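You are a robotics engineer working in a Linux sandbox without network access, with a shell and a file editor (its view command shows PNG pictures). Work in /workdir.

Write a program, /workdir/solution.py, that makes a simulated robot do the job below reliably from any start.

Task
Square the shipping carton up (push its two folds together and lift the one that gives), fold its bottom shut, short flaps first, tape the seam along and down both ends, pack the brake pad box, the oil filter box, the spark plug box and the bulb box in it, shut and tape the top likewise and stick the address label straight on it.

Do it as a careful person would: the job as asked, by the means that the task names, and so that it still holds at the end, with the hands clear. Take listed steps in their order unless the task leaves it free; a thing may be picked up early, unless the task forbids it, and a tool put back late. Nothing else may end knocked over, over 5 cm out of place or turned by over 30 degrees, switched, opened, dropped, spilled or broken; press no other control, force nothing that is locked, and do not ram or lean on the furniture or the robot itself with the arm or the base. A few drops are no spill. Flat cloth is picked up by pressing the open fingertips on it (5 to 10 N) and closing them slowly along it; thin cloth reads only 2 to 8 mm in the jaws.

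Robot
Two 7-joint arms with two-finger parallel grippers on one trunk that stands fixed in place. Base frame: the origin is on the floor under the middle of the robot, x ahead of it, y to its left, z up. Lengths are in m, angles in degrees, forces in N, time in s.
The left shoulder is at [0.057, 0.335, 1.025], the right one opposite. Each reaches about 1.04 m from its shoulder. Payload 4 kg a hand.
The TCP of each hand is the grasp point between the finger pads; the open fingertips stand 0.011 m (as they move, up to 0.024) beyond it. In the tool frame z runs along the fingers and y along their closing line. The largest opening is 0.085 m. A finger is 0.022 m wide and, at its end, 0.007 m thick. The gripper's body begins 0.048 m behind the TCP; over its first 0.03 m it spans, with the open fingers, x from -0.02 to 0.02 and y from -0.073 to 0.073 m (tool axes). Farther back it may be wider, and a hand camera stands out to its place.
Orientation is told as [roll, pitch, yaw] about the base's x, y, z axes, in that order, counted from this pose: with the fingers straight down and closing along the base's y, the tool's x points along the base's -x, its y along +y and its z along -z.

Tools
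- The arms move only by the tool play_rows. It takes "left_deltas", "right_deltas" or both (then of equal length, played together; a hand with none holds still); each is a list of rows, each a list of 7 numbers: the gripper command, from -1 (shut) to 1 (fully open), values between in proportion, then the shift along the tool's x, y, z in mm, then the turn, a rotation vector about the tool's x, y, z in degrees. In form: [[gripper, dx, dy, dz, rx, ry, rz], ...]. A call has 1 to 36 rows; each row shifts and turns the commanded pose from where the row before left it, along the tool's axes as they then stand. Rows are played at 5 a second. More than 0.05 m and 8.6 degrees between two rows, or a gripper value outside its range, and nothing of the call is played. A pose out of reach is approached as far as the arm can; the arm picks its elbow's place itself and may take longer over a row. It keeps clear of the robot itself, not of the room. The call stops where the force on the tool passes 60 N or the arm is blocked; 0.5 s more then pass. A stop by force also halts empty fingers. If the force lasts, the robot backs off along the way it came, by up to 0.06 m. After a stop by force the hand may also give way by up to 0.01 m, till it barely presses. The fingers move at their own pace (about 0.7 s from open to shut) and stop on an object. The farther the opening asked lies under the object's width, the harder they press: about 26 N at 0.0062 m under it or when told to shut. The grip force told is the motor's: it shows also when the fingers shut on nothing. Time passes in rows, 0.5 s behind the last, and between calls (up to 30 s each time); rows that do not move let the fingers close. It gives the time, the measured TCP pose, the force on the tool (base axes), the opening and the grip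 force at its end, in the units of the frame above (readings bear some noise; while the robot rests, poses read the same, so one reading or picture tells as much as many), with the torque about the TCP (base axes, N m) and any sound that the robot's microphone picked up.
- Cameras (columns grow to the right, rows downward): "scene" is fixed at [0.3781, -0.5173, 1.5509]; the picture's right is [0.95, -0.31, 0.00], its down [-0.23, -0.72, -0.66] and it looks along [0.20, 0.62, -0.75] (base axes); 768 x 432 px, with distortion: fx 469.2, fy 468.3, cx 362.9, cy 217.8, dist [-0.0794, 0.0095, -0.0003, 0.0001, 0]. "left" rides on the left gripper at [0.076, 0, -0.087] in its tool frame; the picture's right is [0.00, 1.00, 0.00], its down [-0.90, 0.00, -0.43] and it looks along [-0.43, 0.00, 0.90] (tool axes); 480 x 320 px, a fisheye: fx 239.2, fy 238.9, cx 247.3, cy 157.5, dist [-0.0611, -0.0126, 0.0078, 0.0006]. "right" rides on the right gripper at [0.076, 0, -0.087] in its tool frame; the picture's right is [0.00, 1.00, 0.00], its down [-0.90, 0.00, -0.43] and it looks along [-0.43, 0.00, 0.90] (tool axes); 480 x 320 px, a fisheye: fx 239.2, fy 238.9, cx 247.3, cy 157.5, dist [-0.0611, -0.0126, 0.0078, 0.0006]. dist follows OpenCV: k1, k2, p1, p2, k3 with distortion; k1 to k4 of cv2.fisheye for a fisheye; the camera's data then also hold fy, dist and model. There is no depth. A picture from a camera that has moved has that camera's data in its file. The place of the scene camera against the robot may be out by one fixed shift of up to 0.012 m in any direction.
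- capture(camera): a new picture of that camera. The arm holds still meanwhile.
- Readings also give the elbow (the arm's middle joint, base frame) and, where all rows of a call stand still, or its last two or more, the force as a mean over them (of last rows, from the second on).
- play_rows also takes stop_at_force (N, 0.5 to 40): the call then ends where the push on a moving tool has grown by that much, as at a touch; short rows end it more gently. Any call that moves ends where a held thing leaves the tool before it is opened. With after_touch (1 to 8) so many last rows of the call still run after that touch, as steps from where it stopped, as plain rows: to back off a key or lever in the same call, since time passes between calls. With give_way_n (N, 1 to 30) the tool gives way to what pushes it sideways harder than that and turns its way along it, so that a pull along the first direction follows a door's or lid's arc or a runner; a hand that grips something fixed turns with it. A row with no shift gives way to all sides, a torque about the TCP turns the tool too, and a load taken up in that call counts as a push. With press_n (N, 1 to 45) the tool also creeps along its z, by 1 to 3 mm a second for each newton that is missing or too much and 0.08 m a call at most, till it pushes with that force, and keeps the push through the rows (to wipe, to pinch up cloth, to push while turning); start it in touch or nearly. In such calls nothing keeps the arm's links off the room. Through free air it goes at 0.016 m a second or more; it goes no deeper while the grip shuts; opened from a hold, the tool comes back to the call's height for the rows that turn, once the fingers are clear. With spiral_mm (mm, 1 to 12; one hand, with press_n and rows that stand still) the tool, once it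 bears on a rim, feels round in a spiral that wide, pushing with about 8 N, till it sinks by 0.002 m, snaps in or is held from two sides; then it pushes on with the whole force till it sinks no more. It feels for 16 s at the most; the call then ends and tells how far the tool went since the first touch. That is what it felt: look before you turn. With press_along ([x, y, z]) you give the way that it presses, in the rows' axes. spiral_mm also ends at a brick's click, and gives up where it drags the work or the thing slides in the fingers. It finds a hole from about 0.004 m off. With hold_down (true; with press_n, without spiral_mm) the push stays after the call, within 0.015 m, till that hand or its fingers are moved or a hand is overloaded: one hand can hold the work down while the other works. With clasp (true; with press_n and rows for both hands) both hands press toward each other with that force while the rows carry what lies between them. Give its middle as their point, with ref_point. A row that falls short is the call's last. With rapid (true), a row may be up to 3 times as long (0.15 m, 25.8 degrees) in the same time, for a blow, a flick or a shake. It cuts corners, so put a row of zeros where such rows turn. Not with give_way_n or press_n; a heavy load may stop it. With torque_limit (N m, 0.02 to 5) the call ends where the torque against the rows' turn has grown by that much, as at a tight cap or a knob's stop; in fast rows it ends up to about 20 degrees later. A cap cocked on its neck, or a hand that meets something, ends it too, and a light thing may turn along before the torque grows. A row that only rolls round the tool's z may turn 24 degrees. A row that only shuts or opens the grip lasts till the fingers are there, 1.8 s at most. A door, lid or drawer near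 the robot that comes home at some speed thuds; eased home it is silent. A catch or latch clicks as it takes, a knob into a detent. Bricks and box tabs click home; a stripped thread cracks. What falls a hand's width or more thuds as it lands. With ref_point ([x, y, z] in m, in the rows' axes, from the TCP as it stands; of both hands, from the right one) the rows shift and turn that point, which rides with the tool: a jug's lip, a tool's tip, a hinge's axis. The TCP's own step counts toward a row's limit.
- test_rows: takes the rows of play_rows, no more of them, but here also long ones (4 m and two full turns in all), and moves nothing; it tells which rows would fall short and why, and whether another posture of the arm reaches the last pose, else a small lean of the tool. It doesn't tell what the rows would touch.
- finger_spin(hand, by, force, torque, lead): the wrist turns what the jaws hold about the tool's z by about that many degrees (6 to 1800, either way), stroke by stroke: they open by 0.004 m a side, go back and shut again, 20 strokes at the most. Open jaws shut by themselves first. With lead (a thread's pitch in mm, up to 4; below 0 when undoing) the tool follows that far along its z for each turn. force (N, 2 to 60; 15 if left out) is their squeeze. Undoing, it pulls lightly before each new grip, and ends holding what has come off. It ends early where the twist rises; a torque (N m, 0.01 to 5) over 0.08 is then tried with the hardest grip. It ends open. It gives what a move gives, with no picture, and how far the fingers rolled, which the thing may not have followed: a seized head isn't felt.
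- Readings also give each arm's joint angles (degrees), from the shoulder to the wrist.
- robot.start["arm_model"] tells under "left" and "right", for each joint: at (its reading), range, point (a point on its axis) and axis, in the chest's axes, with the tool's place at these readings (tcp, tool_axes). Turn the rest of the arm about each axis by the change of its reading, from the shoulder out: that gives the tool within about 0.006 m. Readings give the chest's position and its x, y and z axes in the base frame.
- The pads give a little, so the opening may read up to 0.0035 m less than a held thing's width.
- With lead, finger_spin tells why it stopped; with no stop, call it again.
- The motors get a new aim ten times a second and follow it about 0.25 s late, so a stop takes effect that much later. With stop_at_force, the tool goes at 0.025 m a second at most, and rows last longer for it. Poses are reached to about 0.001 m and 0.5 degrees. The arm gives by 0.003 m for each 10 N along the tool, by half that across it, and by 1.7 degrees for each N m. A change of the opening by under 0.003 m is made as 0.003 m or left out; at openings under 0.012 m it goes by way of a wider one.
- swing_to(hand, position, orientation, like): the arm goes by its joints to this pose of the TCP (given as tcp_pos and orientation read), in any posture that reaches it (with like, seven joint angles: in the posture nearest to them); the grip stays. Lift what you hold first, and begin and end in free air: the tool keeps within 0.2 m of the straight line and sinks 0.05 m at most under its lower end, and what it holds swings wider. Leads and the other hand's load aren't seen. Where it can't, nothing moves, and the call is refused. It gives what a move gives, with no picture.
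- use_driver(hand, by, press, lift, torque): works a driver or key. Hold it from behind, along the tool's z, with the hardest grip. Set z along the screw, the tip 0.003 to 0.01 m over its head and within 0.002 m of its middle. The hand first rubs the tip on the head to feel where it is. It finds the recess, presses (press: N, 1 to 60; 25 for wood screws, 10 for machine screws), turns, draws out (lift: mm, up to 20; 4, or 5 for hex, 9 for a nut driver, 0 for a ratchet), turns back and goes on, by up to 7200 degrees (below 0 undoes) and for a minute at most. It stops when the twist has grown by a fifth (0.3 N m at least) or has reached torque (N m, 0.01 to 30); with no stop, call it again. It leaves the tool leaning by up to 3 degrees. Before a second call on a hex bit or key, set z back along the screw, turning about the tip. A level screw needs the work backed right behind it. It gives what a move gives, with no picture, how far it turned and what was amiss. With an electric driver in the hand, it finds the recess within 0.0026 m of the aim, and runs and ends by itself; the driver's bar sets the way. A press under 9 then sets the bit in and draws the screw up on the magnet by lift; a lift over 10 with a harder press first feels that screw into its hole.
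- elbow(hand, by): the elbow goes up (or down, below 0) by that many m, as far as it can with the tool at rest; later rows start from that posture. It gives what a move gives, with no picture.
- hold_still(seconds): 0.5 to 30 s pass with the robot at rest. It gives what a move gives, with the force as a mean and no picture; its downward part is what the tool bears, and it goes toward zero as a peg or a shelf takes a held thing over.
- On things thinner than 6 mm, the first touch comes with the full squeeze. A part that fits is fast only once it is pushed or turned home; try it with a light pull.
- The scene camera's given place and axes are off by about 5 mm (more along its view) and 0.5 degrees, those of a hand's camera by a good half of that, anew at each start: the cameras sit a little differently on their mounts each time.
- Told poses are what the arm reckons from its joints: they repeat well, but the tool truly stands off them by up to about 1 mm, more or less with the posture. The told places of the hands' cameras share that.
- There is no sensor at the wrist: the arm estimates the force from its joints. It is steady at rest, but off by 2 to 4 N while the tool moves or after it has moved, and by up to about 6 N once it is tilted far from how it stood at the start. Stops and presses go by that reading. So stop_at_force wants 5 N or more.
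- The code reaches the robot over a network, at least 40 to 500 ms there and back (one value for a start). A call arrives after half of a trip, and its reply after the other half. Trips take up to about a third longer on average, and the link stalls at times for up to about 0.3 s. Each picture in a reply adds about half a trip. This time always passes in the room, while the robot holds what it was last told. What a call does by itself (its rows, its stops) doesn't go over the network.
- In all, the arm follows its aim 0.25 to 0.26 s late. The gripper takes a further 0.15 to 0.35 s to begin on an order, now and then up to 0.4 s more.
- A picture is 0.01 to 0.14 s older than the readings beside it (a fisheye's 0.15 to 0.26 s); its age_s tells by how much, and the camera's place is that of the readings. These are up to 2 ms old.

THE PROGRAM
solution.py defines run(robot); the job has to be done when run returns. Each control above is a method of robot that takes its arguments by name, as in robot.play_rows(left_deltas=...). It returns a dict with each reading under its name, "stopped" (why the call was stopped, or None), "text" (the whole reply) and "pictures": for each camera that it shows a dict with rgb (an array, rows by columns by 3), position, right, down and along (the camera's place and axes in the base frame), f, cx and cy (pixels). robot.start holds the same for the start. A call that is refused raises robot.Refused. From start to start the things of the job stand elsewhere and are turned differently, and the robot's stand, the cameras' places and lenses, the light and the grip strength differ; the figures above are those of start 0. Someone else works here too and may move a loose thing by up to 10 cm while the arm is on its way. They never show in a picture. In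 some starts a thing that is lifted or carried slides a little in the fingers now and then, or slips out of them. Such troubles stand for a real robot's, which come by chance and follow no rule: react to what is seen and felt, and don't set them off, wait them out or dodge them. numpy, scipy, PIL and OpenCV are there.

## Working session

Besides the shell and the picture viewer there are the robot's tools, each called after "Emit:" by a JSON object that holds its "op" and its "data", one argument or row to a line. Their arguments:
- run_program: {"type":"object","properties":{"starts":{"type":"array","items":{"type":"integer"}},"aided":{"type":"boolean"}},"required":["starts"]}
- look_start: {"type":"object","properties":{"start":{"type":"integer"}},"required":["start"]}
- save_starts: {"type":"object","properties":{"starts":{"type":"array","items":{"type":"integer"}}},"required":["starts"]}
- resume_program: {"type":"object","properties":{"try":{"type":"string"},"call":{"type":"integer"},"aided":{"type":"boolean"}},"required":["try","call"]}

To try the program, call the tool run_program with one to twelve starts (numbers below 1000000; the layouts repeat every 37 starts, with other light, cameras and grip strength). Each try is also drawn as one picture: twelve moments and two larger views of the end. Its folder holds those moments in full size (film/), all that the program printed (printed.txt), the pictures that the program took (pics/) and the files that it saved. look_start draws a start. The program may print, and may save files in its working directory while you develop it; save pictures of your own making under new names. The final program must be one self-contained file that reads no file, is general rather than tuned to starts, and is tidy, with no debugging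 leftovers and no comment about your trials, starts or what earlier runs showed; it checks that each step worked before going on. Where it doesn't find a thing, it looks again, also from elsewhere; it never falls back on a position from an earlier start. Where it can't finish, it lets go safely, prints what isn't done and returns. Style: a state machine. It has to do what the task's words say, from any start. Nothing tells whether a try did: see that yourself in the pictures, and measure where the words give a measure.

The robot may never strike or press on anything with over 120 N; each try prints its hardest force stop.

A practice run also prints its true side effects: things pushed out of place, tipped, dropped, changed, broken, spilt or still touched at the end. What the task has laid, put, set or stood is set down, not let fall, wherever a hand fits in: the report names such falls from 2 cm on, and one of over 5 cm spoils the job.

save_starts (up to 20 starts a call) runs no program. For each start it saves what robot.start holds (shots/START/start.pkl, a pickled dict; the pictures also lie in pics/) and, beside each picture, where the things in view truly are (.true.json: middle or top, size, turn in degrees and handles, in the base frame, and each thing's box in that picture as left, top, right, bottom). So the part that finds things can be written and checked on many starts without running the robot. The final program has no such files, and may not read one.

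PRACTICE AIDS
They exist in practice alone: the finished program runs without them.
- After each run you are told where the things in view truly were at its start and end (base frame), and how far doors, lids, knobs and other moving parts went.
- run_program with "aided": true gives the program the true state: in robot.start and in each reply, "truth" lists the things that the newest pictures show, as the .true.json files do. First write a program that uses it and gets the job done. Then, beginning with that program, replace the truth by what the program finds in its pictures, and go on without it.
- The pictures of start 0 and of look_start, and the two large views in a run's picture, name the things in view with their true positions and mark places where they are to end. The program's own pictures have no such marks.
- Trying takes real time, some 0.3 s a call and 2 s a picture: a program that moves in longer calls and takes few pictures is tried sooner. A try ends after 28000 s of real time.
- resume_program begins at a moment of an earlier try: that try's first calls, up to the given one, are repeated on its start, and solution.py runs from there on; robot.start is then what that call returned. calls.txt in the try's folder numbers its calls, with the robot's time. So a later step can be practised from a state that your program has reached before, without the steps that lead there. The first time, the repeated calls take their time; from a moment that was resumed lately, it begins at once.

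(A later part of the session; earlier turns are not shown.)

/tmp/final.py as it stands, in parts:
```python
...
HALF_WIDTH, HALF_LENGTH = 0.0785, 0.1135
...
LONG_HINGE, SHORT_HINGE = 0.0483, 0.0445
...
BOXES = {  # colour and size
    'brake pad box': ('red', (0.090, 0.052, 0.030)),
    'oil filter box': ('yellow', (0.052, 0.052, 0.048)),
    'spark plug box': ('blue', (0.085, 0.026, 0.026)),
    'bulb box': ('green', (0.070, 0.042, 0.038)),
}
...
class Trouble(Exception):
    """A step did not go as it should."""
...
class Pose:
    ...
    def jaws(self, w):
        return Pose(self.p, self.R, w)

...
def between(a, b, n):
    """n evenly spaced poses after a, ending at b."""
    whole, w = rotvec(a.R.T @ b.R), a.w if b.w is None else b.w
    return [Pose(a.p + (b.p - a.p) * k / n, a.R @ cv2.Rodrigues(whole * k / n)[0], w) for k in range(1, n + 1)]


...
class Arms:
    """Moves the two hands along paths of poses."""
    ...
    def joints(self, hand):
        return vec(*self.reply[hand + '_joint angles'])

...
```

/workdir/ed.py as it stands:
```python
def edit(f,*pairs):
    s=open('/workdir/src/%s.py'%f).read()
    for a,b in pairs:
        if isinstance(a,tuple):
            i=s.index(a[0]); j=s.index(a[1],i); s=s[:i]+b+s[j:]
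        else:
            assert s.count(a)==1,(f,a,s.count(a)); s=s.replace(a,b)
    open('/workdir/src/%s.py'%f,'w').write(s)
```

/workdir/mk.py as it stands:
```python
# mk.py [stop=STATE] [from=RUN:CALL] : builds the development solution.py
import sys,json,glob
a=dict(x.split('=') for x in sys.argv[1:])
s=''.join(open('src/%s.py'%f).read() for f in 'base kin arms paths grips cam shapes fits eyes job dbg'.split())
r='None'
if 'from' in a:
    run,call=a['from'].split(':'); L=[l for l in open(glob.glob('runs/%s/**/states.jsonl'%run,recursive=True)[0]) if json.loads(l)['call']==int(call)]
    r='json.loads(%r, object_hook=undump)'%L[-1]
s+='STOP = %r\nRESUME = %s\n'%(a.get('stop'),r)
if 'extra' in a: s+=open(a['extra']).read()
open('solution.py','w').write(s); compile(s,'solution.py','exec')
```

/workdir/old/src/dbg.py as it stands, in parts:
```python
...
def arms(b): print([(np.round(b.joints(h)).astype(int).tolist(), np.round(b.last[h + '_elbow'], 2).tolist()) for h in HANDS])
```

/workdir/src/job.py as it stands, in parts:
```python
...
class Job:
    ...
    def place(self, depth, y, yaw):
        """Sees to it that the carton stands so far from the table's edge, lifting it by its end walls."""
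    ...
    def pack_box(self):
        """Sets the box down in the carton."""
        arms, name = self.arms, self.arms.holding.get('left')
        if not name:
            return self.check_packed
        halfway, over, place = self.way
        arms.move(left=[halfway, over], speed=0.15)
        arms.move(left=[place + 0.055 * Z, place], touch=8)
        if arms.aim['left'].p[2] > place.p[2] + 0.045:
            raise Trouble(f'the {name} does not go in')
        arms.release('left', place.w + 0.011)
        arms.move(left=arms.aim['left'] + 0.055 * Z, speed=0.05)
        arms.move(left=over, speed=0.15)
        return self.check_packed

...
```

```bash
cd /workdir && python3 - <<'E'
from ed import *
edit('job',("""        if arms.aim['left'].p[2] > place.p[2] + 0.045:
""","""        if arms.aim['left'].p[2] - place.p[2] + self.boxes[name][1][2] > 2 * SHORT_HINGE:
"""))
E
cat > x_bdrop.py <<'E'
_mv=Arms.move; DROPS=[]
def move(self,*a,**k):
    p=k.get('left'); name=self.holding.get('left')
    if name in BOXES and k.get('speed')==0.15 and isinstance(p,list) and len(p)==2 and 'pack_box' in SPY.tag() and name not in DROPS:
        rng=np.random.default_rng(int(1e4*abs(self.joints('left')).sum())); DROPS.append(name)
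        d=rng.uniform(-0.045,0.075); y=p[1].p[1]-0.035+HALF_LENGTH+d
        path=[*between(self.aim['left'],p[0],20),*between(p[0],p[1],20)]; i=int(np.argmin([abs(q.p[1]-y) for q in path]))
        _mv(self,speed=0.15,left=([p[0]] if i>19 else [])+[path[i],path[i].jaws(self.aim['left'].w+0.015)],wait=0.8); self.holding.pop('left',None)
        raise Trouble('test drop of %s %.3f from the wall'%(name,d))
    return _mv(self,*a,**k)
Arms.move=move
E
python3 mk.py extra=x_bdrop.py stop=take_label
```

```text
(no output)
```

Emit:
{"op": "run_program", "data": {
  "starts": [1,3,7,12,16,20,24,28],
  "aided": true
}}

```text
start 1: the program ran to its end; ended at 1002 s after 451 calls; force stops 0; side effects: pk bulb was dropped, not set down; picture: runs/080_start1/film.png
truly, at the start (base frame, m): brake pad box middle [0.501, 0.22, 0.755], turned -23.0 degrees; shipping carton inside top [0.53, 0.007, 0.818], turned -89.0 degrees; oil filter box middle [0.523, 0.359, 0.764], turned -110.0 degrees; spark plug box middle [0.612, 0.189, 0.753], turned -41.0 degrees; bulb box middle [0.606, 0.295, 0.759], turned -96.0 degrees; address label middle [0.743, 0.247, 0.815], turned -84.0 degrees; shipping carton back wall middle [0.576, -0.142, 0.751], turned to 178.0 degrees (shut 90.0, open 0.0); shipping carton back bottom flap middle [0.49, -0.144, 0.751], turned to 0.0 degrees (shut 90.0, open 0.0); shipping carton front bottom flap middle [0.486, 0.006, 0.742], turned to 0.0 degrees (shut 90.0, open 0.0); shipping carton left wall middle [0.571, 0.043, 0.748], turned to 2.0 degrees (shut 90.0, open 0.0); shipping carton left bottom flap middle [0.489, 0.041, 0.748], turned to 0.0 degrees (shut 90.0, open 0.0); shipping carton back top flap middle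 [0.662, -0.14, 0.751], turned to 0.0 degrees (shut 90.0, open 0.0); shipping carton front top flap middle [0.659, 0.01, 0.742], turned to 0.0 degrees (shut 90.0, open 0.0); shipping carton left top flap middle [0.654, 0.045, 0.748], turned to 0.0 degrees (shut 90.0, open 0.0); label feeder middle [0.746, 0.248, 0.777], turned -84.0 degrees
truly, at the end (base frame, m): shipping carton middle [0.622, -0.116, 0.79], turned -91.0 degrees; address label middle [0.743, 0.247, 0.815], turned -84.0 degrees; shipping carton right top flap middle [0.544, -0.189, 0.834], turned to 90.0 degrees (shut 90.0, open 0.0); shipping carton left top flap middle [0.547, -0.041, 0.834], turned to 90.0 degrees (shut 90.0, open 0.0); shipping carton right wall middle [0.543, -0.227, 0.79], turned to 89.7 degrees (shut 90.0, open 0.0); shipping carton left wall middle [0.547, -0.003, 0.79], turned to 89.7 degrees (shut 90.0, open 0.0); shipping carton back top flap middle [0.507, -0.115, 0.838], turned to 90.2 degrees (shut 90.0, open 0.0); shipping carton front top flap middle [0.584, -0.115, 0.838], turned to 90.3 degrees (shut 90.0, open 0.0); shipping carton back wall middle [0.469, -0.114, 0.79], turned to 90.3 degrees (shut 90.0, open 0.0); red tape gun middle [0.713, -0.439, 0.769], turned -17.0 degrees; label feeder middle [0.746, 0.248, 0.777], turned -84.0 degrees
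truly, parts that move: shipping carton back wall turns from 90 (shut) to 0 (open) degrees: 178 at the start, 46.7 to 178 on the way, 90.3 at the end; shipping carton back bottom flap turns from 90 (shut) to 0 (open) degrees: 0 at the start, 0 to 90.3 on the way, 90 at the end; shipping carton front bottom flap turns from 90 (shut) to 0 (open) degrees: 0 at the start, 0 to 90.3 on the way, 90 at the end; shipping carton left wall turns from 90 (shut) to 0 (open) degrees: 2 at the start, 2 to 133.3 on the way, 89.7 at the end; shipping carton left bottom flap turns from 90 (shut) to 0 (open) degrees: 0 at the start, 0 to 105 on the way, 89.7 at the end; shipping carton back top flap turns from 90 (shut) to 0 (open) degrees: 0 at the start, -1 to 90.3 on the way, 90.2 at the end; shipping carton front top flap turns from 90 (shut) to 0 (open) degrees: 0 at the start, -1.1 to 90.3 on the way, 90.3 at the end; shipping carton left top flap turns from 90 (shut) to 0 (open) degrees: 0 at the start, 0 to 100.3 on the way, 90 at the end
pack_box: test drop of brake pad box 0.003 from the wall
pack_box: test drop of oil filter box 0.010 from the wall
pack_box: test drop of spark plug box 0.059 from the wall
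pack_box: test drop of bulb box -0.011 from the wall

start 3: the program ran to its end; ended at 1025 s after 496 calls; force stops 0; side effects: pk filter was dropped, not set down; picture: runs/080_start3/film.png
truly, at the start (base frame, m): brake pad box middle [0.515, 0.213, 0.755], turned 115.0 degrees; shipping carton inside top [0.57, 0.016, 0.818], turned -89.0 degrees; oil filter box middle [0.515, 0.36, 0.764], turned -137.0 degrees; spark plug box middle [0.626, 0.199, 0.753], turned 84.0 degrees; bulb box middle [0.602, 0.309, 0.759], turned -85.0 degrees; address label middle [0.764, 0.286, 0.815], turned -90.0 degrees; shipping carton back bottom flap middle [0.529, -0.134, 0.751], turned to 0.0 degrees (shut 90.0, open 0.0); shipping carton front bottom flap middle [0.526, 0.015, 0.742], turned to 0.0 degrees (shut 90.0, open 0.0); shipping carton left bottom flap middle [0.529, 0.051, 0.748], turned to 0.0 degrees (shut 90.0, open 0.0); shipping carton right bottom flap middle [0.534, -0.17, 0.744], turned to -0.0 degrees (shut 90.0, open 0.0); shipping carton back wall middle [0.616, -0.133, 0.751], turned to 178.0 degrees (shut 90.0, open 0.0); shipping carton left wall middle [0.612, 0.052, 0.748], turned to 2.0 degrees (shut 90.0, open 0.0)
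truly, at the end (base frame, m): shipping carton middle [0.62, -0.092, 0.79], turned -91.0 degrees; address label middle [0.764, 0.286, 0.815], turned -90.0 degrees; shipping carton right top flap middle [0.542, -0.165, 0.834], turned to 90.0 degrees (shut 90.0, open 0.0); shipping carton left top flap middle [0.544, -0.017, 0.834], turned to 90.0 degrees (shut 90.0, open 0.0); shipping carton right wall middle [0.541, -0.203, 0.79], turned to 89.8 degrees (shut 90.0, open 0.0); shipping carton left wall middle [0.544, 0.021, 0.79], turned to 89.8 degrees (shut 90.0, open 0.0); shipping carton back top flap middle [0.504, -0.091, 0.838], turned to 90.2 degrees (shut 90.0, open 0.0); shipping carton front top flap middle [0.581, -0.091, 0.838], turned to 90.3 degrees (shut 90.0, open 0.0); shipping carton back wall middle [0.466, -0.09, 0.79], turned to 90.2 degrees (shut 90.0, open 0.0); red tape gun middle [0.657, -0.401, 0.769], turned -21.0 degrees; label feeder middle [0.767, 0.286, 0.777], turned -90.0 degrees
truly, parts that move: shipping carton back bottom flap turns from 90 (shut) to 0 (open) degrees: 0 at the start, 0 to 90.3 on the way, 90 at the end; shipping carton front bottom flap turns from 90 (shut) to 0 (open) degrees: 0 at the start, 0 to 90.3 on the way, 90 at the end; shipping carton left bottom flap turns from 90 (shut) to 0 (open) degrees: 0 at the start, 0 to 104.5 on the way, 89.7 at the end; shipping carton right bottom flap turns from 90 (shut) to 0 (open) degrees: -0 at the start, -0 to 95.5 on the way, 89.7 at the end; shipping carton back wall turns from 90 (shut) to 0 (open) degrees: 178 at the start, 47.1 to 178 on the way, 90.2 at the end; shipping carton left wall turns from 90 (shut) to 0 (open) degrees: 2 at the start, 2 to 132.9 on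 the way, 89.8 at the end; shipping carton left top flap turns from 90 (shut) to 0 (open) degrees: 0 at the start, -1.2 to 95.6 on the way, 90 at the end; shipping carton front top flap turns from 90 (shut) to 0 (open) degrees: 0 at the start, -0.8 to 90.3 on the way, 90.3 at the end
pack_box: test drop of brake pad box 0.064 from the wall
take_box: the oil filter box slipped out of the fingers
pack_box: test drop of oil filter box -0.021 from the wall
pack_box: test drop of spark plug box 0.027 from the wall
pack_box: test drop of bulb box 0.026 from the wall

start 7: the program ran to its end; ended at 1016 s after 461 calls; force stops 0; side effects: pk bulb was dropped, not set down; picture: runs/080_start7/film.png
truly, at the start (base frame, m): brake pad box middle [0.552, 0.185, 0.755], turned 86.0 degrees; shipping carton inside top [0.622, 0.01, 0.818], turned -90.0 degrees; oil filter box middle [0.562, 0.354, 0.764], turned -84.0 degrees; spark plug box middle [0.639, 0.207, 0.753], turned -81.0 degrees; bulb box middle [0.649, 0.337, 0.759], turned -99.0 degrees; address label middle [0.826, 0.213, 0.815], turned -68.0 degrees; shipping carton front bottom flap middle [0.578, 0.01, 0.742], turned to 0.0 degrees (shut 90.0, open 0.0); shipping carton back bottom flap middle [0.578, -0.14, 0.751], turned to 0.0 degrees (shut 90.0, open 0.0); shipping carton left bottom flap middle [0.582, 0.045, 0.748], turned to 0.0 degrees (shut 90.0, open 0.0); shipping carton right bottom flap middle [0.582, -0.175, 0.744], turned to -0.0 degrees (shut 90.0, open 0.0); shipping carton left wall middle [0.665, 0.045, 0.748], turned to 2.0 degrees (shut 90.0, open 0.0); shipping carton back wall middle [0.665, -0.14, 0.751], turned to 178.0 degrees (shut 90.0, open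 0.0); shipping carton right wall middle [0.665, -0.175, 0.744], turned to 2.0 degrees (shut 90.0, open 0.0)
truly, at the end (base frame, m): shipping carton middle [0.668, -0.091, 0.79], turned -90.0 degrees; address label middle [0.826, 0.213, 0.815], turned -68.0 degrees; shipping carton right top flap middle [0.59, -0.165, 0.834], turned to 90.0 degrees (shut 90.0, open 0.0); shipping carton left top flap middle [0.591, -0.017, 0.834], turned to 90.0 degrees (shut 90.0, open 0.0); shipping carton right wall middle [0.59, -0.203, 0.79], turned to 89.8 degrees (shut 90.0, open 0.0); shipping carton left wall middle [0.592, 0.021, 0.79], turned to 89.8 degrees (shut 90.0, open 0.0); shipping carton back top flap middle [0.552, -0.091, 0.838], turned to 90.2 degrees (shut 90.0, open 0.0); shipping carton front top flap middle [0.63, -0.091, 0.838], turned to 90.3 degrees (shut 90.0, open 0.0); shipping carton back wall middle [0.514, -0.091, 0.79], turned to 90.2 degrees (shut 90.0, open 0.0); red tape gun middle [0.702, -0.391, 0.769], turned 21.0 degrees; label feeder middle [0.829, 0.215, 0.777], turned -68.0 degrees
truly, parts that move: shipping carton front bottom flap turns from 90 (shut) to 0 (open) degrees: 0 at the start, 0 to 90.3 on the way, 90 at the end; shipping carton back bottom flap turns from 90 (shut) to 0 (open) degrees: 0 at the start, 0 to 90.3 on the way, 90 at the end; shipping carton left bottom flap turns from 90 (shut) to 0 (open) degrees: 0 at the start, 0 to 104.7 on the way, 89.7 at the end; shipping carton right bottom flap turns from 90 (shut) to 0 (open) degrees: -0 at the start, -0 to 97.2 on the way, 89.7 at the end; shipping carton left wall turns from 90 (shut) to 0 (open) degrees: 2 at the start, 2 to 133.3 on the way, 89.8 at the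 end; shipping carton back wall turns from 90 (shut) to 0 (open) degrees: 178 at the start, 46.7 to 178 on the way, 90.2 at the end; shipping carton right wall turns from 90 (shut) to 0 (open) degrees: 2 at the start, 2 to 133.3 on the way, 89.8 at the end; shipping carton left top flap turns from 90 (shut) to 0 (open) degrees: 0 at the start, -0.4 to 105.6 on the way, 90 at the end
pack_box: test drop of brake pad box 0.066 from the wall
pack_box: test drop of oil filter box -0.002 from the wall
pack_box: test drop of spark plug box 0.051 from the wall
pack_box: test drop of bulb box -0.043 from the wall

start 12: the program ran to its end; ended at 909 s after 437 calls; force stops 0; side effects: pk filter was dropped, not set down; pk plug was dropped, not set down; pk pads was dropped, not set down; picture: runs/080_start12/film.png
truly, at the start (base frame, m): shipping carton middle [0.602, 0.039, 0.742], turned -88.0 degrees; brake pad box middle [0.497, 0.236, 0.755], turned -85.0 degrees; shipping carton inside top [0.56, 0.037, 0.818], turned -88.0 degrees; oil filter box middle [0.518, 0.35, 0.764], turned -108.0 degrees; spark plug box middle [0.608, 0.227, 0.753], turned 110.0 degrees; bulb box middle [0.593, 0.374, 0.759], turned -87.0 degrees; address label middle [0.735, 0.224, 0.815], turned -81.0 degrees; shipping carton back bottom flap middle [0.522, -0.114, 0.751], turned to 0.0 degrees (shut 90.0, open 0.0); shipping carton right bottom flap middle [0.527, -0.149, 0.744], turned to -0.0 degrees (shut 90.0, open 0.0); shipping carton front bottom flap middle [0.516, 0.035, 0.742], turned to 0.0 degrees (shut 90.0, open 0.0); shipping carton left bottom flap middle [0.519, 0.071, 0.748], turned to 0.0 degrees (shut 90.0, open 0.0); shipping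 carton back wall middle [0.608, -0.111, 0.751], turned to 178.0 degrees (shut 90.0, open 0.0); shipping carton right wall middle [0.61, -0.146, 0.744], turned to 2.0 degrees (shut 90.0, open 0.0); shipping carton left wall middle [0.601, 0.074, 0.748], turned to 2.0 degrees (shut 90.0, open 0.0); label feeder middle [0.738, 0.225, 0.777], turned -81.0 degrees; shipping carton back top flap middle [0.695, -0.108, 0.751], turned to 0.0 degrees (shut 90.0, open 0.0)
truly, at the end (base frame, m): shipping carton middle [0.57, 0.012, 0.79], turned -86.0 degrees; brake pad box middle [0.509, 0.166, 0.755], turned 26.0 degrees; oil filter box middle [0.512, 0.192, 0.794], turned -56.0 degrees; spark plug box middle [0.643, 0.173, 0.753], turned 23.0 degrees; bulb box middle [0.593, 0.374, 0.759], turned -87.0 degrees; address label middle [0.735, 0.224, 0.815], turned -81.0 degrees; label feeder middle [0.738, 0.225, 0.777], turned -81.0 degrees; shipping carton left wall middle [0.485, 0.118, 0.79], turned to 89.8 degrees (shut 90.0, open 0.0); shipping carton left top flap middle [0.485, 0.117, 0.872], turned to 1.4 degrees (shut 90.0, open 0.0); shipping carton front top flap middle [0.569, 0.012, 0.876], turned to 1.0 degrees (shut 90.0, open 0.0); shipping carton left bottom flap middle [0.488, 0.08, 0.746], turned to 89.9 degrees (shut 90.0, open 0.0); shipping carton front bottom flap middle [0.532, 0.009, 0.742], turned to 90.2 degrees (shut 90.0, open 0.0); shipping carton back bottom flap middle [0.454, 0.003, 0.742], turned to 90.2 degrees (shut 90.0, open 0.0); shipping carton right top flap middle [0.501, -0.105, 0.872], turned to 0.0 degrees (shut 90.0, open 0.0); shipping carton back wall middle [0.416, 0.001, 0.79], turned to 90.2 degrees (shut 90.0, open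 0.0); carton leaflet middle [0.949, 0.195, 0.873], turned -87.0 degrees
truly, parts that move: shipping carton back bottom flap turns from 90 (shut) to 0 (open) degrees: 0 at the start, 0 to 90.3 on the way, 90.2 at the end; shipping carton right bottom flap turns from 90 (shut) to 0 (open) degrees: -0 at the start, -0 to 96.9 on the way, 89.9 at the end; shipping carton front bottom flap turns from 90 (shut) to 0 (open) degrees: 0 at the start, 0 to 90.3 on the way, 90.2 at the end; shipping carton left bottom flap turns from 90 (shut) to 0 (open) degrees: 0 at the start, 0 to 104.7 on the way, 89.9 at the end; shipping carton back wall turns from 90 (shut) to 0 (open) degrees: 178 at the start, 47 to 178 on the way, 90.2 at the end; shipping carton right wall turns from 90 (shut) to 0 (open) degrees: 2 at the start, 2 to 133 on the way, 89.8 at the end; shipping carton left wall turns from 90 (shut) to 0 (open) degrees: 2 at the start, 2 to 133 on the way, 89.8 at the end; shipping carton back top flap turns from 90 (shut) to 0 (open) degrees: 0 at the start, 0 to 2.8 on the way, 1.2 at the end
pack_box: test drop of brake pad box 0.009 from the wall
free_box: the brake pad box is not where it was
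pack_box: test drop of oil filter box 0.071 from the wall
free_box: the oil filter box is not where it was
pack_box: test drop of spark plug box 0.035 from the wall
take_box: the spark plug box is not where it was
take_box: the spark plug box is not where it was
take_box: the spark plug box is not where it was
take_box: the spark plug box is not where it was
take_box: the spark plug box is not where it was
take_box: the spark plug box is not where it was
take_box: the spark plug box is not where it was
Not done: the job from the step "take box" on.

start 16: the program ran to its end; ended at 847 s after 537 calls; force stops 0; side effects: pk filter on the floor; pk filter broken; pk pads was dropped, not set down; pk filter was dropped, not set down; picture: runs/080_start16/film.png
truly, at the start (base frame, m): shipping carton middle [0.605, 0.014, 0.742], turned -90.0 degrees; brake pad box middle [0.514, 0.213, 0.755], turned -60.0 degrees; shipping carton inside top [0.563, 0.014, 0.818], turned -90.0 degrees; oil filter box middle [0.531, 0.355, 0.764], turned -93.0 degrees; spark plug box middle [0.62, 0.167, 0.753], turned 16.0 degrees; bulb box middle [0.617, 0.294, 0.759], turned -67.0 degrees; address label middle [0.763, 0.235, 0.815], turned -98.0 degrees; shipping carton back bottom flap middle [0.518, -0.136, 0.751], turned to 0.0 degrees (shut 90.0, open 0.0); shipping carton right bottom flap middle [0.522, -0.171, 0.744], turned to -0.0 degrees (shut 90.0, open 0.0); shipping carton front bottom flap middle [0.519, 0.014, 0.742], turned to 0.0 degrees (shut 90.0, open 0.0); shipping carton left bottom flap middle [0.523, 0.049, 0.748], turned to 0.0 degrees (shut 90.0, open 0.0); shipping carton back wall middle [0.605, -0.136, 0.751], turned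 to 178.0 degrees (shut 90.0, open 0.0); shipping carton right wall middle [0.605, -0.171, 0.744], turned to 2.0 degrees (shut 90.0, open 0.0); shipping carton left wall middle [0.605, 0.049, 0.748], turned to 2.0 degrees (shut 90.0, open 0.0); shipping carton back top flap middle [0.691, -0.136, 0.751], turned to 0.0 degrees (shut 90.0, open 0.0); shipping carton right top flap middle [0.687, -0.171, 0.744], turned to -0.0 degrees (shut 90.0, open 0.0)
truly, at the end (base frame, m): shipping carton middle [0.582, -0.024, 0.79], turned -90.0 degrees; brake pad box middle [0.553, 0.206, 0.755], turned 56.0 degrees; shipping carton inside top [0.505, -0.024, 0.748], turned -90.0 degrees; spark plug box middle [0.629, 0.169, 0.753], turned 13.0 degrees; bulb box middle [0.617, 0.294, 0.759], turned -67.0 degrees; address label middle [0.763, 0.235, 0.815], turned -98.0 degrees; shipping carton front top flap middle [0.581, -0.024, 0.876], turned to 0.7 degrees (shut 90.0, open 0.0); shipping carton left top flap middle [0.504, 0.087, 0.872], turned to 0.7 degrees (shut 90.0, open 0.0); shipping carton back top flap middle [0.429, -0.025, 0.876], turned to 1.0 degrees (shut 90.0, open 0.0); shipping carton right top flap middle [0.506, -0.136, 0.872], turned to 0.0 degrees (shut 90.0, open 0.0); shipping carton left wall middle [0.504, 0.087, 0.79], turned to 89.8 degrees (shut 90.0, open 0.0); shipping carton back wall middle [0.428, -0.025, 0.79], turned to 90.2 degrees (shut 90.0, open 0.0); shipping carton left bottom flap middle [0.504, 0.049, 0.746], turned to 89.9 degrees (shut 90.0, open 0.0); shipping carton front bottom flap middle [0.543, -0.024, 0.742], turned to 90.2 degrees (shut 90.0, open 0.0); shipping carton right wall middle [0.505, -0.136, 0.79], turned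 to 89.8 degrees (shut 90.0, open 0.0); shipping carton back bottom flap middle [0.466, -0.025, 0.742], turned to 90.2 degrees (shut 90.0, open 0.0)
truly, parts that move: shipping carton back bottom flap turns from 90 (shut) to 0 (open) degrees: 0 at the start, 0 to 90.3 on the way, 90.2 at the end; shipping carton right bottom flap turns from 90 (shut) to 0 (open) degrees: -0 at the start, -0 to 95.1 on the way, 89.9 at the end; shipping carton front bottom flap turns from 90 (shut) to 0 (open) degrees: 0 at the start, 0 to 90.3 on the way, 90.2 at the end; shipping carton left bottom flap turns from 90 (shut) to 0 (open) degrees: 0 at the start, 0 to 104.9 on the way, 89.9 at the end; shipping carton back wall turns from 90 (shut) to 0 (open) degrees: 178 at the start, 47.1 to 178 on the way, 90.2 at the end; shipping carton right wall turns from 90 (shut) to 0 (open) degrees: 2 at the start, 2 to 132.9 on the way, 89.8 at the end; shipping carton left wall turns from 90 (shut) to 0 (open) degrees: 2 at the start, 2 to 132.9 on the way, 89.8 at the end; shipping carton back top flap turns from 90 (shut) to 0 (open) degrees: 0 at the start, 0 to 5.1 on the way, 1 at the end
pack_box: test drop of brake pad box 0.043 from the wall
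take_box: the brake pad box is not where it was
take_box: the brake pad box is not where it was
take_box: the brake pad box is not where it was
take_box: the brake pad box is not where it was
free_box: the brake pad box is not where it was
pack_box: test drop of oil filter box 0.062 from the wall
take_box: the oil filter box is nowhere to be seen
take_box: the oil filter box is nowhere to be seen
take_box: the oil filter box is nowhere to be seen
take_box: the oil filter box is nowhere to be seen
take_box: the oil filter box is nowhere to be seen
Not done: the job from the step "take box" on.

start 20: the program ran to its end; ended at 1021 s after 461 calls; force stops 0; side effects: pk bulb was dropped, not set down; picture: runs/080_start20/film.png
truly, at the start (base frame, m): brake pad box middle [0.517, 0.218, 0.755], turned -17.0 degrees; shipping carton inside top [0.528, 0.032, 0.818], turned -82.0 degrees; oil filter box middle [0.506, 0.334, 0.764], turned -95.0 degrees; spark plug box middle [0.609, 0.237, 0.753], turned -83.0 degrees; bulb box middle [0.6, 0.368, 0.759], turned -89.0 degrees; address label middle [0.784, 0.194, 0.815], turned -96.0 degrees; shipping carton back bottom flap middle [0.506, -0.123, 0.751], turned to 0.0 degrees (shut 90.0, open 0.0); shipping carton front bottom flap middle [0.484, 0.025, 0.742], turned to 0.0 degrees (shut 90.0, open 0.0); shipping carton right bottom flap middle [0.515, -0.157, 0.744], turned to -0.0 degrees (shut 90.0, open 0.0); shipping carton left bottom flap middle [0.483, 0.061, 0.748], turned to 0.0 degrees (shut 90.0, open 0.0); shipping carton back wall middle [0.592, -0.11, 0.751], turned to 178.0 degrees (shut 90.0, open 0.0); shipping carton right wall middle [0.597, -0.145, 0.744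], turned to 2.0 degrees (shut 90.0, open 0.0); shipping carton left wall middle [0.565, 0.073, 0.748], turned to 2.0 degrees (shut 90.0, open 0.0); shipping carton back top flap middle [0.677, -0.098, 0.751], turned to 0.0 degrees (shut 90.0, open 0.0); shipping carton front top flap middle [0.655, 0.05, 0.742], turned to 0.0 degrees (shut 90.0, open 0.0); shipping carton right top flap middle [0.678, -0.133, 0.744], turned to -0.0 degrees (shut 90.0, open 0.0)
truly, at the end (base frame, m): shipping carton middle [0.619, -0.089, 0.79], turned -90.0 degrees; address label middle [0.784, 0.194, 0.815], turned -96.0 degrees; shipping carton left top flap middle [0.543, -0.015, 0.834], turned to 90.0 degrees (shut 90.0, open 0.0); shipping carton right top flap middle [0.542, -0.162, 0.834], turned to 90.0 degrees (shut 90.0, open 0.0); shipping carton right wall middle [0.541, -0.201, 0.79], turned to 89.9 degrees (shut 90.0, open 0.0); shipping carton left wall middle [0.543, 0.023, 0.79], turned to 89.9 degrees (shut 90.0, open 0.0); shipping carton back top flap middle [0.504, -0.088, 0.838], turned to 90.3 degrees (shut 90.0, open 0.0); shipping carton front top flap middle [0.581, -0.089, 0.838], turned to 90.3 degrees (shut 90.0, open 0.0); shipping carton back wall middle [0.466, -0.088, 0.79], turned to 90.1 degrees (shut 90.0, open 0.0); red tape gun middle [0.719, -0.37, 0.769], turned 8.0 degrees; label feeder middle [0.787, 0.193, 0.777], turned -96.0 degrees
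truly, parts that move: shipping carton back bottom flap turns from 90 (shut) to 0 (open) degrees: 0 at the start, 0 to 90.3 on the way, 90 at the end; shipping carton front bottom flap turns from 90 (shut) to 0 (open) degrees: 0 at the start, 0 to 90.3 on the way, 90 at the end; shipping carton right bottom flap turns from 90 (shut) to 0 (open) degrees: -0 at the start, -0 to 94.3 on the way, 89.7 at the end; shipping carton left bottom flap turns from 90 (shut) to 0 (open) degrees: 0 at the start, 0 to 104.8 on the way, 89.7 at the end; shipping carton back wall turns from 90 (shut) to 0 (open) degrees: 178 at the start, 47.5 to 178 on the way, 90.1 at the end; shipping carton right wall turns from 90 (shut) to 0 (open) degrees: 2 at the start, 2 to 132.5 on the way, 89.9 at the end; shipping carton left wall turns from 90 (shut) to 0 (open) degrees: 2 at the start, 2 to 132.5 on the way, 89.9 at the end; shipping carton back top flap turns from 90 (shut) to 0 (open) degrees: 0 at the start, -1.5 to 90.3 on the way, 90.3 at the end
pack_box: test drop of brake pad box 0.066 from the wall
pack_box: test drop of oil filter box 0.038 from the wall
pack_box: test drop of spark plug box 0.011 from the wall
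pack_box: test drop of bulb box -0.015 from the wall

start 24: the program ran to its end; ended at 1016 s after 483 calls; force stops 0; side effects: pk plug was dropped, not set down; pk filter was dropped, not set down; picture: runs/080_start24/film.png
truly, at the start (base frame, m): brake pad box middle [0.5, 0.23, 0.755], turned -72.0 degrees; shipping carton inside top [0.572, 0.01, 0.818], turned -90.0 degrees; oil filter box middle [0.512, 0.354, 0.764], turned -104.0 degrees; spark plug box middle [0.615, 0.208, 0.753], turned -68.0 degrees; bulb box middle [0.612, 0.356, 0.759], turned -95.0 degrees; address label middle [0.725, 0.218, 0.815], turned -100.0 degrees; shipping carton back bottom flap middle [0.528, -0.14, 0.751], turned to 0.0 degrees (shut 90.0, open 0.0); shipping carton right bottom flap middle [0.532, -0.175, 0.744], turned to -0.0 degrees (shut 90.0, open 0.0); shipping carton back wall middle [0.614, -0.14, 0.751], turned to 178.0 degrees (shut 90.0, open 0.0); shipping carton right wall middle [0.614, -0.175, 0.744], turned to 2.0 degrees (shut 90.0, open 0.0); shipping carton front bottom flap middle [0.528, 0.01, 0.742], turned to 0.0 degrees (shut 90.0, open 0.0); shipping carton back top flap middle [0.701, -0.14, 0.751], turned to 0.0 degrees (shut 90.0, open 0.0); shipping carton right top flap middle [0.697, -0.175, 0.744], turned to -0.0 degrees (shut 90.0, open 0.0); shipping carton left bottom flap middle [0.532, 0.045, 0.748], turned to 0.0 degrees (shut 90.0, open 0.0); shipping carton left wall middle [0.615, 0.045, 0.748], turned to 2.0 degrees (shut 90.0, open 0.0); shipping carton front top flap middle [0.701, 0.01, 0.742], turned to 0.0 degrees (shut 90.0, open 0.0)
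truly, at the end (base frame, m): shipping carton middle [0.621, -0.096, 0.79], turned -91.0 degrees; address label middle [0.725, 0.218, 0.815], turned -100.0 degrees; shipping carton left top flap middle [0.545, -0.022, 0.834], turned to 90.0 degrees (shut 90.0, open 0.0); shipping carton right top flap middle [0.543, -0.169, 0.834], turned to 90.0 degrees (shut 90.0, open 0.0); shipping carton left wall middle [0.545, 0.016, 0.79], turned to 89.8 degrees (shut 90.0, open 0.0); shipping carton right wall middle [0.543, -0.207, 0.79], turned to 89.8 degrees (shut 90.0, open 0.0); shipping carton back top flap middle [0.505, -0.095, 0.838], turned to 90.3 degrees (shut 90.0, open 0.0); shipping carton front top flap middle [0.583, -0.096, 0.838], turned to 90.3 degrees (shut 90.0, open 0.0); shipping carton back wall middle [0.467, -0.095, 0.79], turned to 90.2 degrees (shut 90.0, open 0.0); red tape gun middle [0.669, -0.397, 0.769], turned -18.0 degrees; label feeder middle [0.728, 0.217, 0.777], turned -100.0 degrees
truly, parts that move: shipping carton back bottom flap turns from 90 (shut) to 0 (open) degrees: 0 at the start, 0 to 90.3 on the way, 90 at the end; shipping carton right bottom flap turns from 90 (shut) to 0 (open) degrees: -0 at the start, -0 to 96.1 on the way, 89.7 at the end; shipping carton back wall turns from 90 (shut) to 0 (open) degrees: 178 at the start, 46.8 to 178 on the way, 90.2 at the end; shipping carton right wall turns from 90 (shut) to 0 (open) degrees: 2 at the start, 2 to 133.2 on the way, 89.8 at the end; shipping carton front bottom flap turns from 90 (shut) to 0 (open) degrees: 0 at the start, 0 to 90.3 on the way, 90 at the end; shipping carton back top flap turns from 90 (shut) to 0 (open) degrees: 0 at the start, 0 to 90.3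 on the way, 90.3 at the end; shipping carton right top flap turns from 90 (shut) to 0 (open) degrees: -0 at the start, -0 to 93.7 on the way, 90 at the end; shipping carton left bottom flap turns from 90 (shut) to 0 (open) degrees: 0 at the start, 0 to 104.8 on the way, 89.7 at the end
pack_box: test drop of brake pad box 0.054 from the wall
pack_box: test drop of oil filter box -0.004 from the wall
pack_box: test drop of spark plug box -0.029 from the wall
pack_box: test drop of bulb box 0.045 from the wall

start 28: the program ran to its end; ended at 905 s after 474 calls; force stops 3, the hardest at 67 N; side effects: pk filter was dropped, not set down; pk pads was dropped, not set down; pk plug was dropped, not set down; picture: runs/080_start28/film.png
truly, at the start (base frame, m): shipping carton middle [0.584, 0.041, 0.742], turned -99.0 degrees; brake pad box middle [0.509, 0.227, 0.755], turned 33.0 degrees; shipping carton inside top [0.542, 0.048, 0.818], turned -99.0 degrees; oil filter box middle [0.511, 0.351, 0.764], turned -87.0 degrees; spark plug box middle [0.621, 0.249, 0.753], turned 178.0 degrees; bulb box middle [0.604, 0.379, 0.759], turned -73.0 degrees; address label middle [0.771, 0.237, 0.815], turned -75.0 degrees; shipping carton back bottom flap middle [0.475, -0.093, 0.751], turned to 0.0 degrees (shut 90.0, open 0.0); shipping carton right bottom flap middle [0.473, -0.129, 0.744], turned to -0.0 degrees (shut 90.0, open 0.0); shipping carton front bottom flap middle [0.498, 0.055, 0.742], turned to 0.0 degrees (shut 90.0, open 0.0); shipping carton left bottom flap middle [0.508, 0.089, 0.748], turned to 0.0 degrees (shut 90.0, open 0.0); shipping carton back wall middle [0.56, -0.107, 0.751], turned to 178.0 degrees (shut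 90.0, open 0.0); shipping carton right wall middle [0.555, -0.142, 0.744], turned to 2.0 degrees (shut 90.0, open 0.0); shipping carton left wall middle [0.589, 0.076, 0.748], turned to 2.0 degrees (shut 90.0, open 0.0); shipping carton back top flap middle [0.645, -0.12, 0.751], turned to 0.0 degrees (shut 90.0, open 0.0); shipping carton right top flap middle [0.636, -0.154, 0.744], turned to -0.0 degrees (shut 90.0, open 0.0)
truly, at the end (base frame, m): shipping carton middle [0.625, -0.063, 0.79], turned -92.0 degrees; address label middle [0.771, 0.237, 0.815], turned -75.0 degrees; shipping carton left top flap middle [0.551, 0.012, 0.834], turned to 90.0 degrees (shut 90.0, open 0.0); shipping carton right top flap middle [0.544, -0.136, 0.834], turned to 90.0 degrees (shut 90.0, open 0.0); shipping carton left wall middle [0.552, 0.05, 0.79], turned to 88.5 degrees (shut 90.0, open 0.0); shipping carton right wall middle [0.544, -0.174, 0.79], turned to 88.5 degrees (shut 90.0, open 0.0); shipping carton back top flap middle [0.509, -0.062, 0.838], turned to 90.3 degrees (shut 90.0, open 0.0); shipping carton front top flap middle [0.587, -0.062, 0.838], turned to 90.3 degrees (shut 90.0, open 0.0); shipping carton back wall middle [0.471, -0.061, 0.79], turned to 91.5 degrees (shut 90.0, open 0.0); red tape gun middle [0.718, -0.339, 0.769], turned -14.0 degrees; label feeder middle [0.774, 0.237, 0.777], turned -75.0 degrees
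truly, parts that move: shipping carton back bottom flap turns from 90 (shut) to 0 (open) degrees: 0 at the start, 0 to 90.3 on the way, 90 at the end; shipping carton right bottom flap turns from 90 (shut) to 0 (open) degrees: -0 at the start, -0 to 94.7 on the way, 89.7 at the end; shipping carton front bottom flap turns from 90 (shut) to 0 (open) degrees: 0 at the start, 0 to 90.3 on the way, 90 at the end; shipping carton left bottom flap turns from 90 (shut) to 0 (open) degrees: 0 at the start, 0 to 104.2 on the way, 89.7 at the end; shipping carton back wall turns from 90 (shut) to 0 (open) degrees: 178 at the start, 46.9 to 178 on the way, 91.5 at the end; shipping carton right wall turns from 90 (shut) to 0 (open) degrees: 2 at the start, 2 to 133.1 on the way, 88.5 at the end; shipping carton left wall turns from 90 (shut) to 0 (open) degrees: 2 at the start, 2 to 133.1 on the way, 88.5 at the end; shipping carton back top flap turns from 90 (shut) to 0 (open) degrees: 0 at the start, -1.4 to 90.3 on the way, 90.3 at the end
pack_box: test drop of brake pad box -0.038 from the wall
pack_box: test drop of oil filter box 0.001 from the wall
pack_box: test drop of spark plug box -0.002 from the wall
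pack_box: test drop of bulb box 0.065 from the wall
fold: stopped in row 13 (left hand): the force on the tool passed its limit at 64 N (the readings are from after the stop); the commanded pose is now the measured one
fold: stopped in row 13 (left hand): the force on the tool passed its limit at 67 N (the readings are from after the stop); the commanded pose is now the measured one
fold: stopped in row 13 (left hand): the force on the tool passed its limit at 62 N (the readings are from after the stop); the commanded pose is now the measured one
```

```bash
cd /workdir && for r in 12 16; do echo == $r; awk '/test drop/{f=1} f' runs/080_start$r/out.txt | grep -v -E "carton \[|bulb box \[" | cut -c1-190 | head -62; done
```

```text
== 12
TROUBLE 220 test drop of brake pad box 0.009 from the wall [('pack_box', 1647), ('move', 1860)]
# pack_box call 222 t 500.0
# check_packed call 222 t 500.0
# take_box call 226 t 513.0
   see 232 brake pad box [0.509, 0.1644, 0.755, -154.1452] [0.09 0.05 0.03] 0.86 | true None
   see 234 brake pad box [0.5093, 0.1641, 0.755, -154.1398] [0.09 0.05 0.03] 0.98 | true None
   see 236 oil filter box [0.5186, 0.349, 0.764, -18.1443] [0.05 0.05 0.05] 0.97 | true None
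   see 238 spark plug box [0.6096, 0.2266, 0.753, 110.5611] [0.08 0.03 0.03] 0.93 | true None
# free_box call 240 t 532.5
   astray 245 0.062
TROUBLE 245 the brake pad box is not where it was [('free_box', 1636), ('close_in', 1303), ('expect', 1248)]
# take_box call 247 t 555.6
   see 254 oil filter box [0.5186, 0.3491, 0.764, -18.1039] [0.05 0.05 0.05] 0.97 | true None
   see 256 spark plug box [0.6094, 0.227, 0.753, 109.5631] [0.08 0.03 0.03] 0.94 | true None
   see 260 brake pad box [0.5096, 0.1635, 0.755, -152.428] [0.09 0.05 0.03] 0.79 | true None
   astray 263 0.0
# pack_box call 266 t 596.1
TROUBLE 267 test drop of oil filter box 0.071 from the wall [('pack_box', 1647), ('move', 1860)]
# pack_box call 269 t 602.7
# check_packed call 269 t 602.7
# take_box call 272 t 605.5
   see 278 oil filter box [0.51, 0.183, 0.764, 31.4392] [0.05 0.05 0.05] 0.63 | true ([0.512, 0.192, 0.794], -56.0, 0, '')
   see 280 oil filter box [0.5107, 0.1973, 0.764, 26.293] [0.05 0.05 0.05] 0.62 | true ([0.512, 0.192, 0.794], -56.0, 0, '')
   see 282 spark plug box [0.6092, 0.2269, 0.753, 109.5379] [0.08 0.03 0.03] 0.9 | true ([0.608, 0.227, 0.753], 110.0, 0, '')
   see 286 brake pad box [0.5095, 0.1641, 0.755, -154.0296] [0.09 0.05 0.03] 0.58 | true ([0.509, 0.166, 0.755], 26.0, 180, '')
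# free_box call 286 t 625.0
   astray 290 0.077
TROUBLE 290 the oil filter box is not where it was [('free_box', 1636), ('close_in', 1303), ('expect', 1248)]
# take_box call 292 t 652.3
   see 298 spark plug box [0.6095, 0.2271, 0.753, 109.5286] [0.08 0.03 0.03] 0.93 | true ([0.608, 0.227, 0.753], 110.0, 0, '')
   see 302 brake pad box [0.5098, 0.1634, 0.755, 27.8364] [0.09 0.05 0.03] 0.63 | true ([0.509, 0.166, 0.755], 26.0, 180, '')
   see 304 oil filter box [0.5083, 0.1968, 0.764, 43.1751] [0.05 0.05 0.05] 0.59 | true ([0.512, 0.192, 0.794], -56.0, 0, '')
   astray 308 0.0
# pack_box call 311 t 693.0
TROUBLE 312 test drop of spark plug box 0.035 from the wall [('pack_box', 1647), ('move', 1860)]
# pack_box call 314 t 700.5
# check_packed call 314 t 700.5
# take_box call 318 t 713.6
   see 324 spark plug box [0.6448, 0.1723, 0.753, -157.3025] [0.08 0.03 0.03] 0.65 | true ([0.643, 0.173, 0.753], 23.0, 0, '')
   see 326 spark plug box [0.6459, 0.1736, 0.753, -156.9763] [0.08 0.03 0.03] 0.87 | true ([0.643, 0.173, 0.753], 23.0, 0, '')
   see 330 brake pad box [0.5094, 0.1639, 0.755, 26.1505] [0.09 0.05 0.03] 0.54 | true ([0.509, 0.166, 0.755], 26.0, 180, '')
   see 332 oil filter box [0.5082, 0.1977, 0.764, 47.489] [0.05 0.05 0.05] 0.58 | true ([0.512, 0.192, 0.794], -56.0, 0, '')
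   astray 335 1.0
TROUBLE 335 the spark plug box is not where it was [('take_box', 1624), ('close_in', 1303), ('expect', 1248)]
# take_box call 336 t 740.7
   see 342 spark plug box [0.6458, 0.173, 0.753, -156.4433] [0.08 0.03 0.03] 0.89 | true ([0.643, 0.173, 0.753], 23.0, 0, '')
   see 346 brake pad box [0.5098, 0.1623, 0.755, 27.2399] [0.09 0.05 0.03] 0.57 | true ([0.509, 0.166, 0.755], 26.0, 180, '')
   see 348 oil filter box [0.5061, 0.1962, 0.764, 129.3372] [0.05 0.05 0.05] 0.64 | true ([0.512, 0.192, 0.794], -56.0, 0, '')
   astray 351 1.0
TROUBLE 351 the spark plug box is not where it was [('take_box', 1624), ('close_in', 1303), ('expect', 1248)]
# take_box call 352 t 767.0
   see 358 spark plug box [0.6453, 0.1733, 0.753, -157.2991] [0.08 0.03 0.03] 0.9 | true ([0.643, 0.173, 0.753], 23.0, 0, '')
   see 365 brake pad box [0.5083, 0.163, 0.755, 27.8103] [0.09 0.05 0.03] 0.65 | true ([0.509, 0.166, 0.755], 26.0, 180, '')
   see 367 oil filter box [0.509, 0.1971, 0.764, 135.2043] [0.05 0.05 0.05] 0.65 | true ([0.512, 0.192, 0.794], -56.0, 0, '')
   astray 370 1.0
TROUBLE 370 the spark plug box is not where it was [('take_box', 1624), ('close_in', 1303), ('expect', 1248)]
# take_box call 371 t 798.2
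   see 377 spark plug box [0.6453, 0.1737, 0.753, -156.1595] [0.08 0.03 0.03] 0.84 | true ([0.643, 0.173, 0.753], 23.0, 0, '')
   see 381 brake pad box [0.5098, 0.1625, 0.755, 28.3664] [0.09 0.05 0.03] 0.57 | true ([0.509, 0.166, 0.755], 26.0, 180, '')
   see 383 oil filter box [0.5145, 0.1968, 0.764, 123.7081] [0.05 0.05 0.05] 0.59 | true ([0.512, 0.192, 0.794], -56.0, 0, '')
   astray 386 1.0
TROUBLE 386 the spark plug box is not where it was [('take_box', 1624), ('close_in', 1303), ('expect', 1248)]
== 16
TROUBLE 210 test drop of brake pad box 0.043 from the wall [('pack_box', 1647), ('move', 1860)]
# pack_box call 212 t 438.3
# check_packed call 212 t 438.3
# take_box call 215 t 441.6
   see 221 brake pad box [0.5875, 0.1656, 0.766, -139.7859] [0.09 0.03 0.05] 0.69 | true ([0.585, 0.168, 0.792], 40.0, 90, '')
   see 223 brake pad box [0.5816, 0.1697, 0.766, -142.6523] [0.09 0.03 0.05] 0.56 | true ([0.585, 0.168, 0.792], 40.0, 90, '')
   see 225 oil filter box [0.5328, 0.3555, 0.764, -3.5514] [0.05 0.05 0.05] 0.96 | true ([0.531, 0.355, 0.764], -93.0, 0, '')
   see 227 spark plug box [0.6284, 0.1698, 0.753, -167.2592] [0.08 0.03 0.03] 0.55 | true ([0.627, 0.169, 0.753], 13.0, 0, '')
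   astray 232 0.154
TROUBLE 232 the brake pad box is not where it was [('take_box', 1624), ('close_in', 1303), ('expect', 1248)]
# take_box call 234 t 469.2
   see 240 brake pad box [0.5819, 0.1696, 0.766, -141.475] [0.09 0.03 0.05] 0.63 | true ([0.585, 0.168, 0.792], 40.0, 90, '')
   see 242 oil filter box [0.5325, 0.3552, 0.764, -3.4513] [0.05 0.05 0.05] 0.96 | true ([0.531, 0.355, 0.764], -93.0, 0, '')
   see 244 spark plug box [0.6278, 0.1703, 0.753, -166.9808] [0.08 0.03 0.03] 0.56 | true ([0.627, 0.169, 0.753], 13.0, 0, '')
   astray 249 0.193
TROUBLE 249 the brake pad box is not where it was [('take_box', 1624), ('close_in', 1303), ('expect', 1248)]
# take_box call 251 t 494.9
   see 257 brake pad box [0.5819, 0.1699, 0.766, -141.7625] [0.09 0.03 0.05] 0.61 | true ([0.585, 0.168, 0.792], 40.0, 90, '')
   see 259 oil filter box [0.5327, 0.3551, 0.764, -3.8093] [0.05 0.05 0.05] 0.97 | true ([0.531, 0.355, 0.764], -93.0, 0, '')
   see 261 spark plug box [0.6281, 0.1704, 0.753, -167.4827] [0.08 0.03 0.03] 0.53 | true ([0.627, 0.169, 0.753], 13.0, 0, '')
   astray 266 0.206
TROUBLE 266 the brake pad box is not where it was [('take_box', 1624), ('close_in', 1303), ('expect', 1248)]
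# take_box call 268 t 521.0
   see 274 brake pad box [0.5819, 0.1695, 0.766, -141.6855] [0.09 0.03 0.05] 0.6 | true ([0.585, 0.168, 0.792], 40.0, 90, '')
   see 276 oil filter box [0.5326, 0.3551, 0.764, -4.1014] [0.05 0.05 0.05] 0.97 | true ([0.531, 0.355, 0.764], -93.0, 0, '')
   see 278 spark plug box [0.6283, 0.17, 0.753, -166.9434] [0.08 0.03 0.03] 0.5 | true ([0.627, 0.169, 0.753], 13.0, 0, '')
   astray 283 0.194
TROUBLE 283 the brake pad box is not where it was [('take_box', 1624), ('close_in', 1303), ('expect', 1248)]
# take_box call 285 t 547.5
   see 291 brake pad box [0.5885, 0.1744, 0.766, -139.0858] [0.09 0.03 0.05] 0.59 | true ([0.585, 0.168, 0.792], 40.0, 90, '')
   see 293 oil filter box [0.5328, 0.3553, 0.764, -3.7751] [0.05 0.05 0.05] 0.97 | true ([0.531, 0.355, 0.764], -93.0, 0, '')
   see 295 spark plug box [0.6282, 0.1704, 0.753, -167.072] [0.08 0.03 0.03] 0.51 | true ([0.627, 0.169, 0.753], 13.0, 0, '')
# free_box call 297 t 564.7
   astray 300 0.1
TROUBLE 300 the brake pad box is not where it was [('free_box', 1636), ('close_in', 1303), ('expect', 1248)]
# take_box call 302 t 578.1
   see 308 oil filter box [0.5327, 0.3549, 0.764, -4.2933] [0.05 0.05 0.05] 0.97 | true ([0.531, 0.355, 0.764], -93.0, 0, '')
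   see 310 spark plug box [0.6281, 0.1705, 0.753, -167.033] [0.08 0.03 0.03] 0.51 | true ([0.627, 0.169, 0.753], 13.0, 0, '')
   see 314 brake pad box [0.5878, 0.1747, 0.766, 40.9687] [0.09 0.03 0.05] 0.58 | true ([0.585, 0.168, 0.792], 40.0, 90, '')
   astray 317 0.0
# pack_box call 320 t 608.1
TROUBLE 321 test drop of oil filter box 0.062 from the wall [('pack_box', 1647), ('move', 1860)]
# pack_box call 323 t 615.2
# check_packed call 323 t 615.2
# take_box call 326 t 618.1
   see 332 oil filter box [0.5327, 0.3549, 0.764, -4.2933] [0.05 0.05 0.05] 0.0 | true ([0.197, 0.068, 0.017], 63.0, 90, '')
   see 334 oil filter box [0.5327, 0.3549, 0.764, -4.2933] [0.05 0.05 0.05] 0.0 | true ([0.197, 0.068, 0.017], -160.0, 90, '')
   see 336 oil filter box [0.5327, 0.3549, 0.764, -4.2933] [0.05 0.05 0.05] 0.0 | true ([0.197, 0.068, 0.017], 172.0, 90, '')
   see 338 oil filter box [0.5327, 0.3549, 0.764, -4.2933] [0.05 0.05 0.05] 0.0 | true ([0.197, 0.068, 0.017], -4.0, 90, '')
   see 340 oil filter box [0.5327, 0.3549, 0.764, -4.2933] [0.05 0.05 0.05] 0.0 | true ([0.197, 0.068, 0.017], -180.0, 90, '')
   see 342 oil filter box [0.5327, 0.3549, 0.764, -4.2933] [0.05 0.05 0.05] 0.0 | true ([0.197, 0.068, 0.017], 175.0, 90, '')
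   see 344 oil filter box [0.5051, 0.1454, 0.764, -0.6085] [0.05 0.05 0.05] 0.0 | true ([0.197, 0.068, 0.017], -77.0, 90, '')
   see 346 oil filter box [0.5051, 0.1454, 0.764, -0.6085] [0.05 0.05 0.05] 0.0 | true ([0.197, 0.068, 0.017], 159.0, 90, '')
   see 348 oil filter box [0.5051, 0.1454, 0.764, -0.6085] [0.05 0.05 0.05] 0.0 | true ([0.197, 0.068, 0.017], 176.0, 90, '')
   see 350 oil filter box [0.5051, 0.1454, 0.764, -0.6085] [0.05 0.05 0.05] 0.0 | true ([0.197, 0.068, 0.017], -1.0, 90, '')
   see 352 oil filter box [0.5051, 0.1454, 0.764, -0.6085] [0.05 0.05 0.05] 0.0 | true ([0.197, 0.068, 0.017], 180.0, 90, '')
   see 354 oil filter box [0.5051, 0.1454, 0.764, -0.6085] [0.05 0.05 0.05] 0.0 | true ([0.197, 0.068, 0.017], 170.0, 90, '')
   see 356 oil filter box [0.6251, 0.0554, 0.764, -0.6085] [0.05 0.05 0.05] 0.0 | true ([0.197, 0.068, 0.017], -47.0, 90, '')
   see 358 oil filter box [0.6251, 0.0554, 0.764, -0.6085] [0.05 0.05 0.05] 0.0 | true ([0.197, 0.068, 0.017], 1.0, 90, '')
   see 360 oil filter box [0.6251, 0.0554, 0.764, -0.6085] [0.05 0.05 0.05] 0.0 | true ([0.197, 0.068, 0.017], -174.0, 90, '')
   see 362 oil filter box [0.6251, 0.0554, 0.764, -0.6085] [0.05 0.05 0.05] 0.0 | true ([0.197, 0.068, 0.017], -1.0, 90, '')
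   see 364 oil filter box [0.6251, 0.0554, 0.764, -0.6085] [0.05 0.05 0.05] 0.0 | true ([0.197, 0.068, 0.017], -179.0, 90, '')
```

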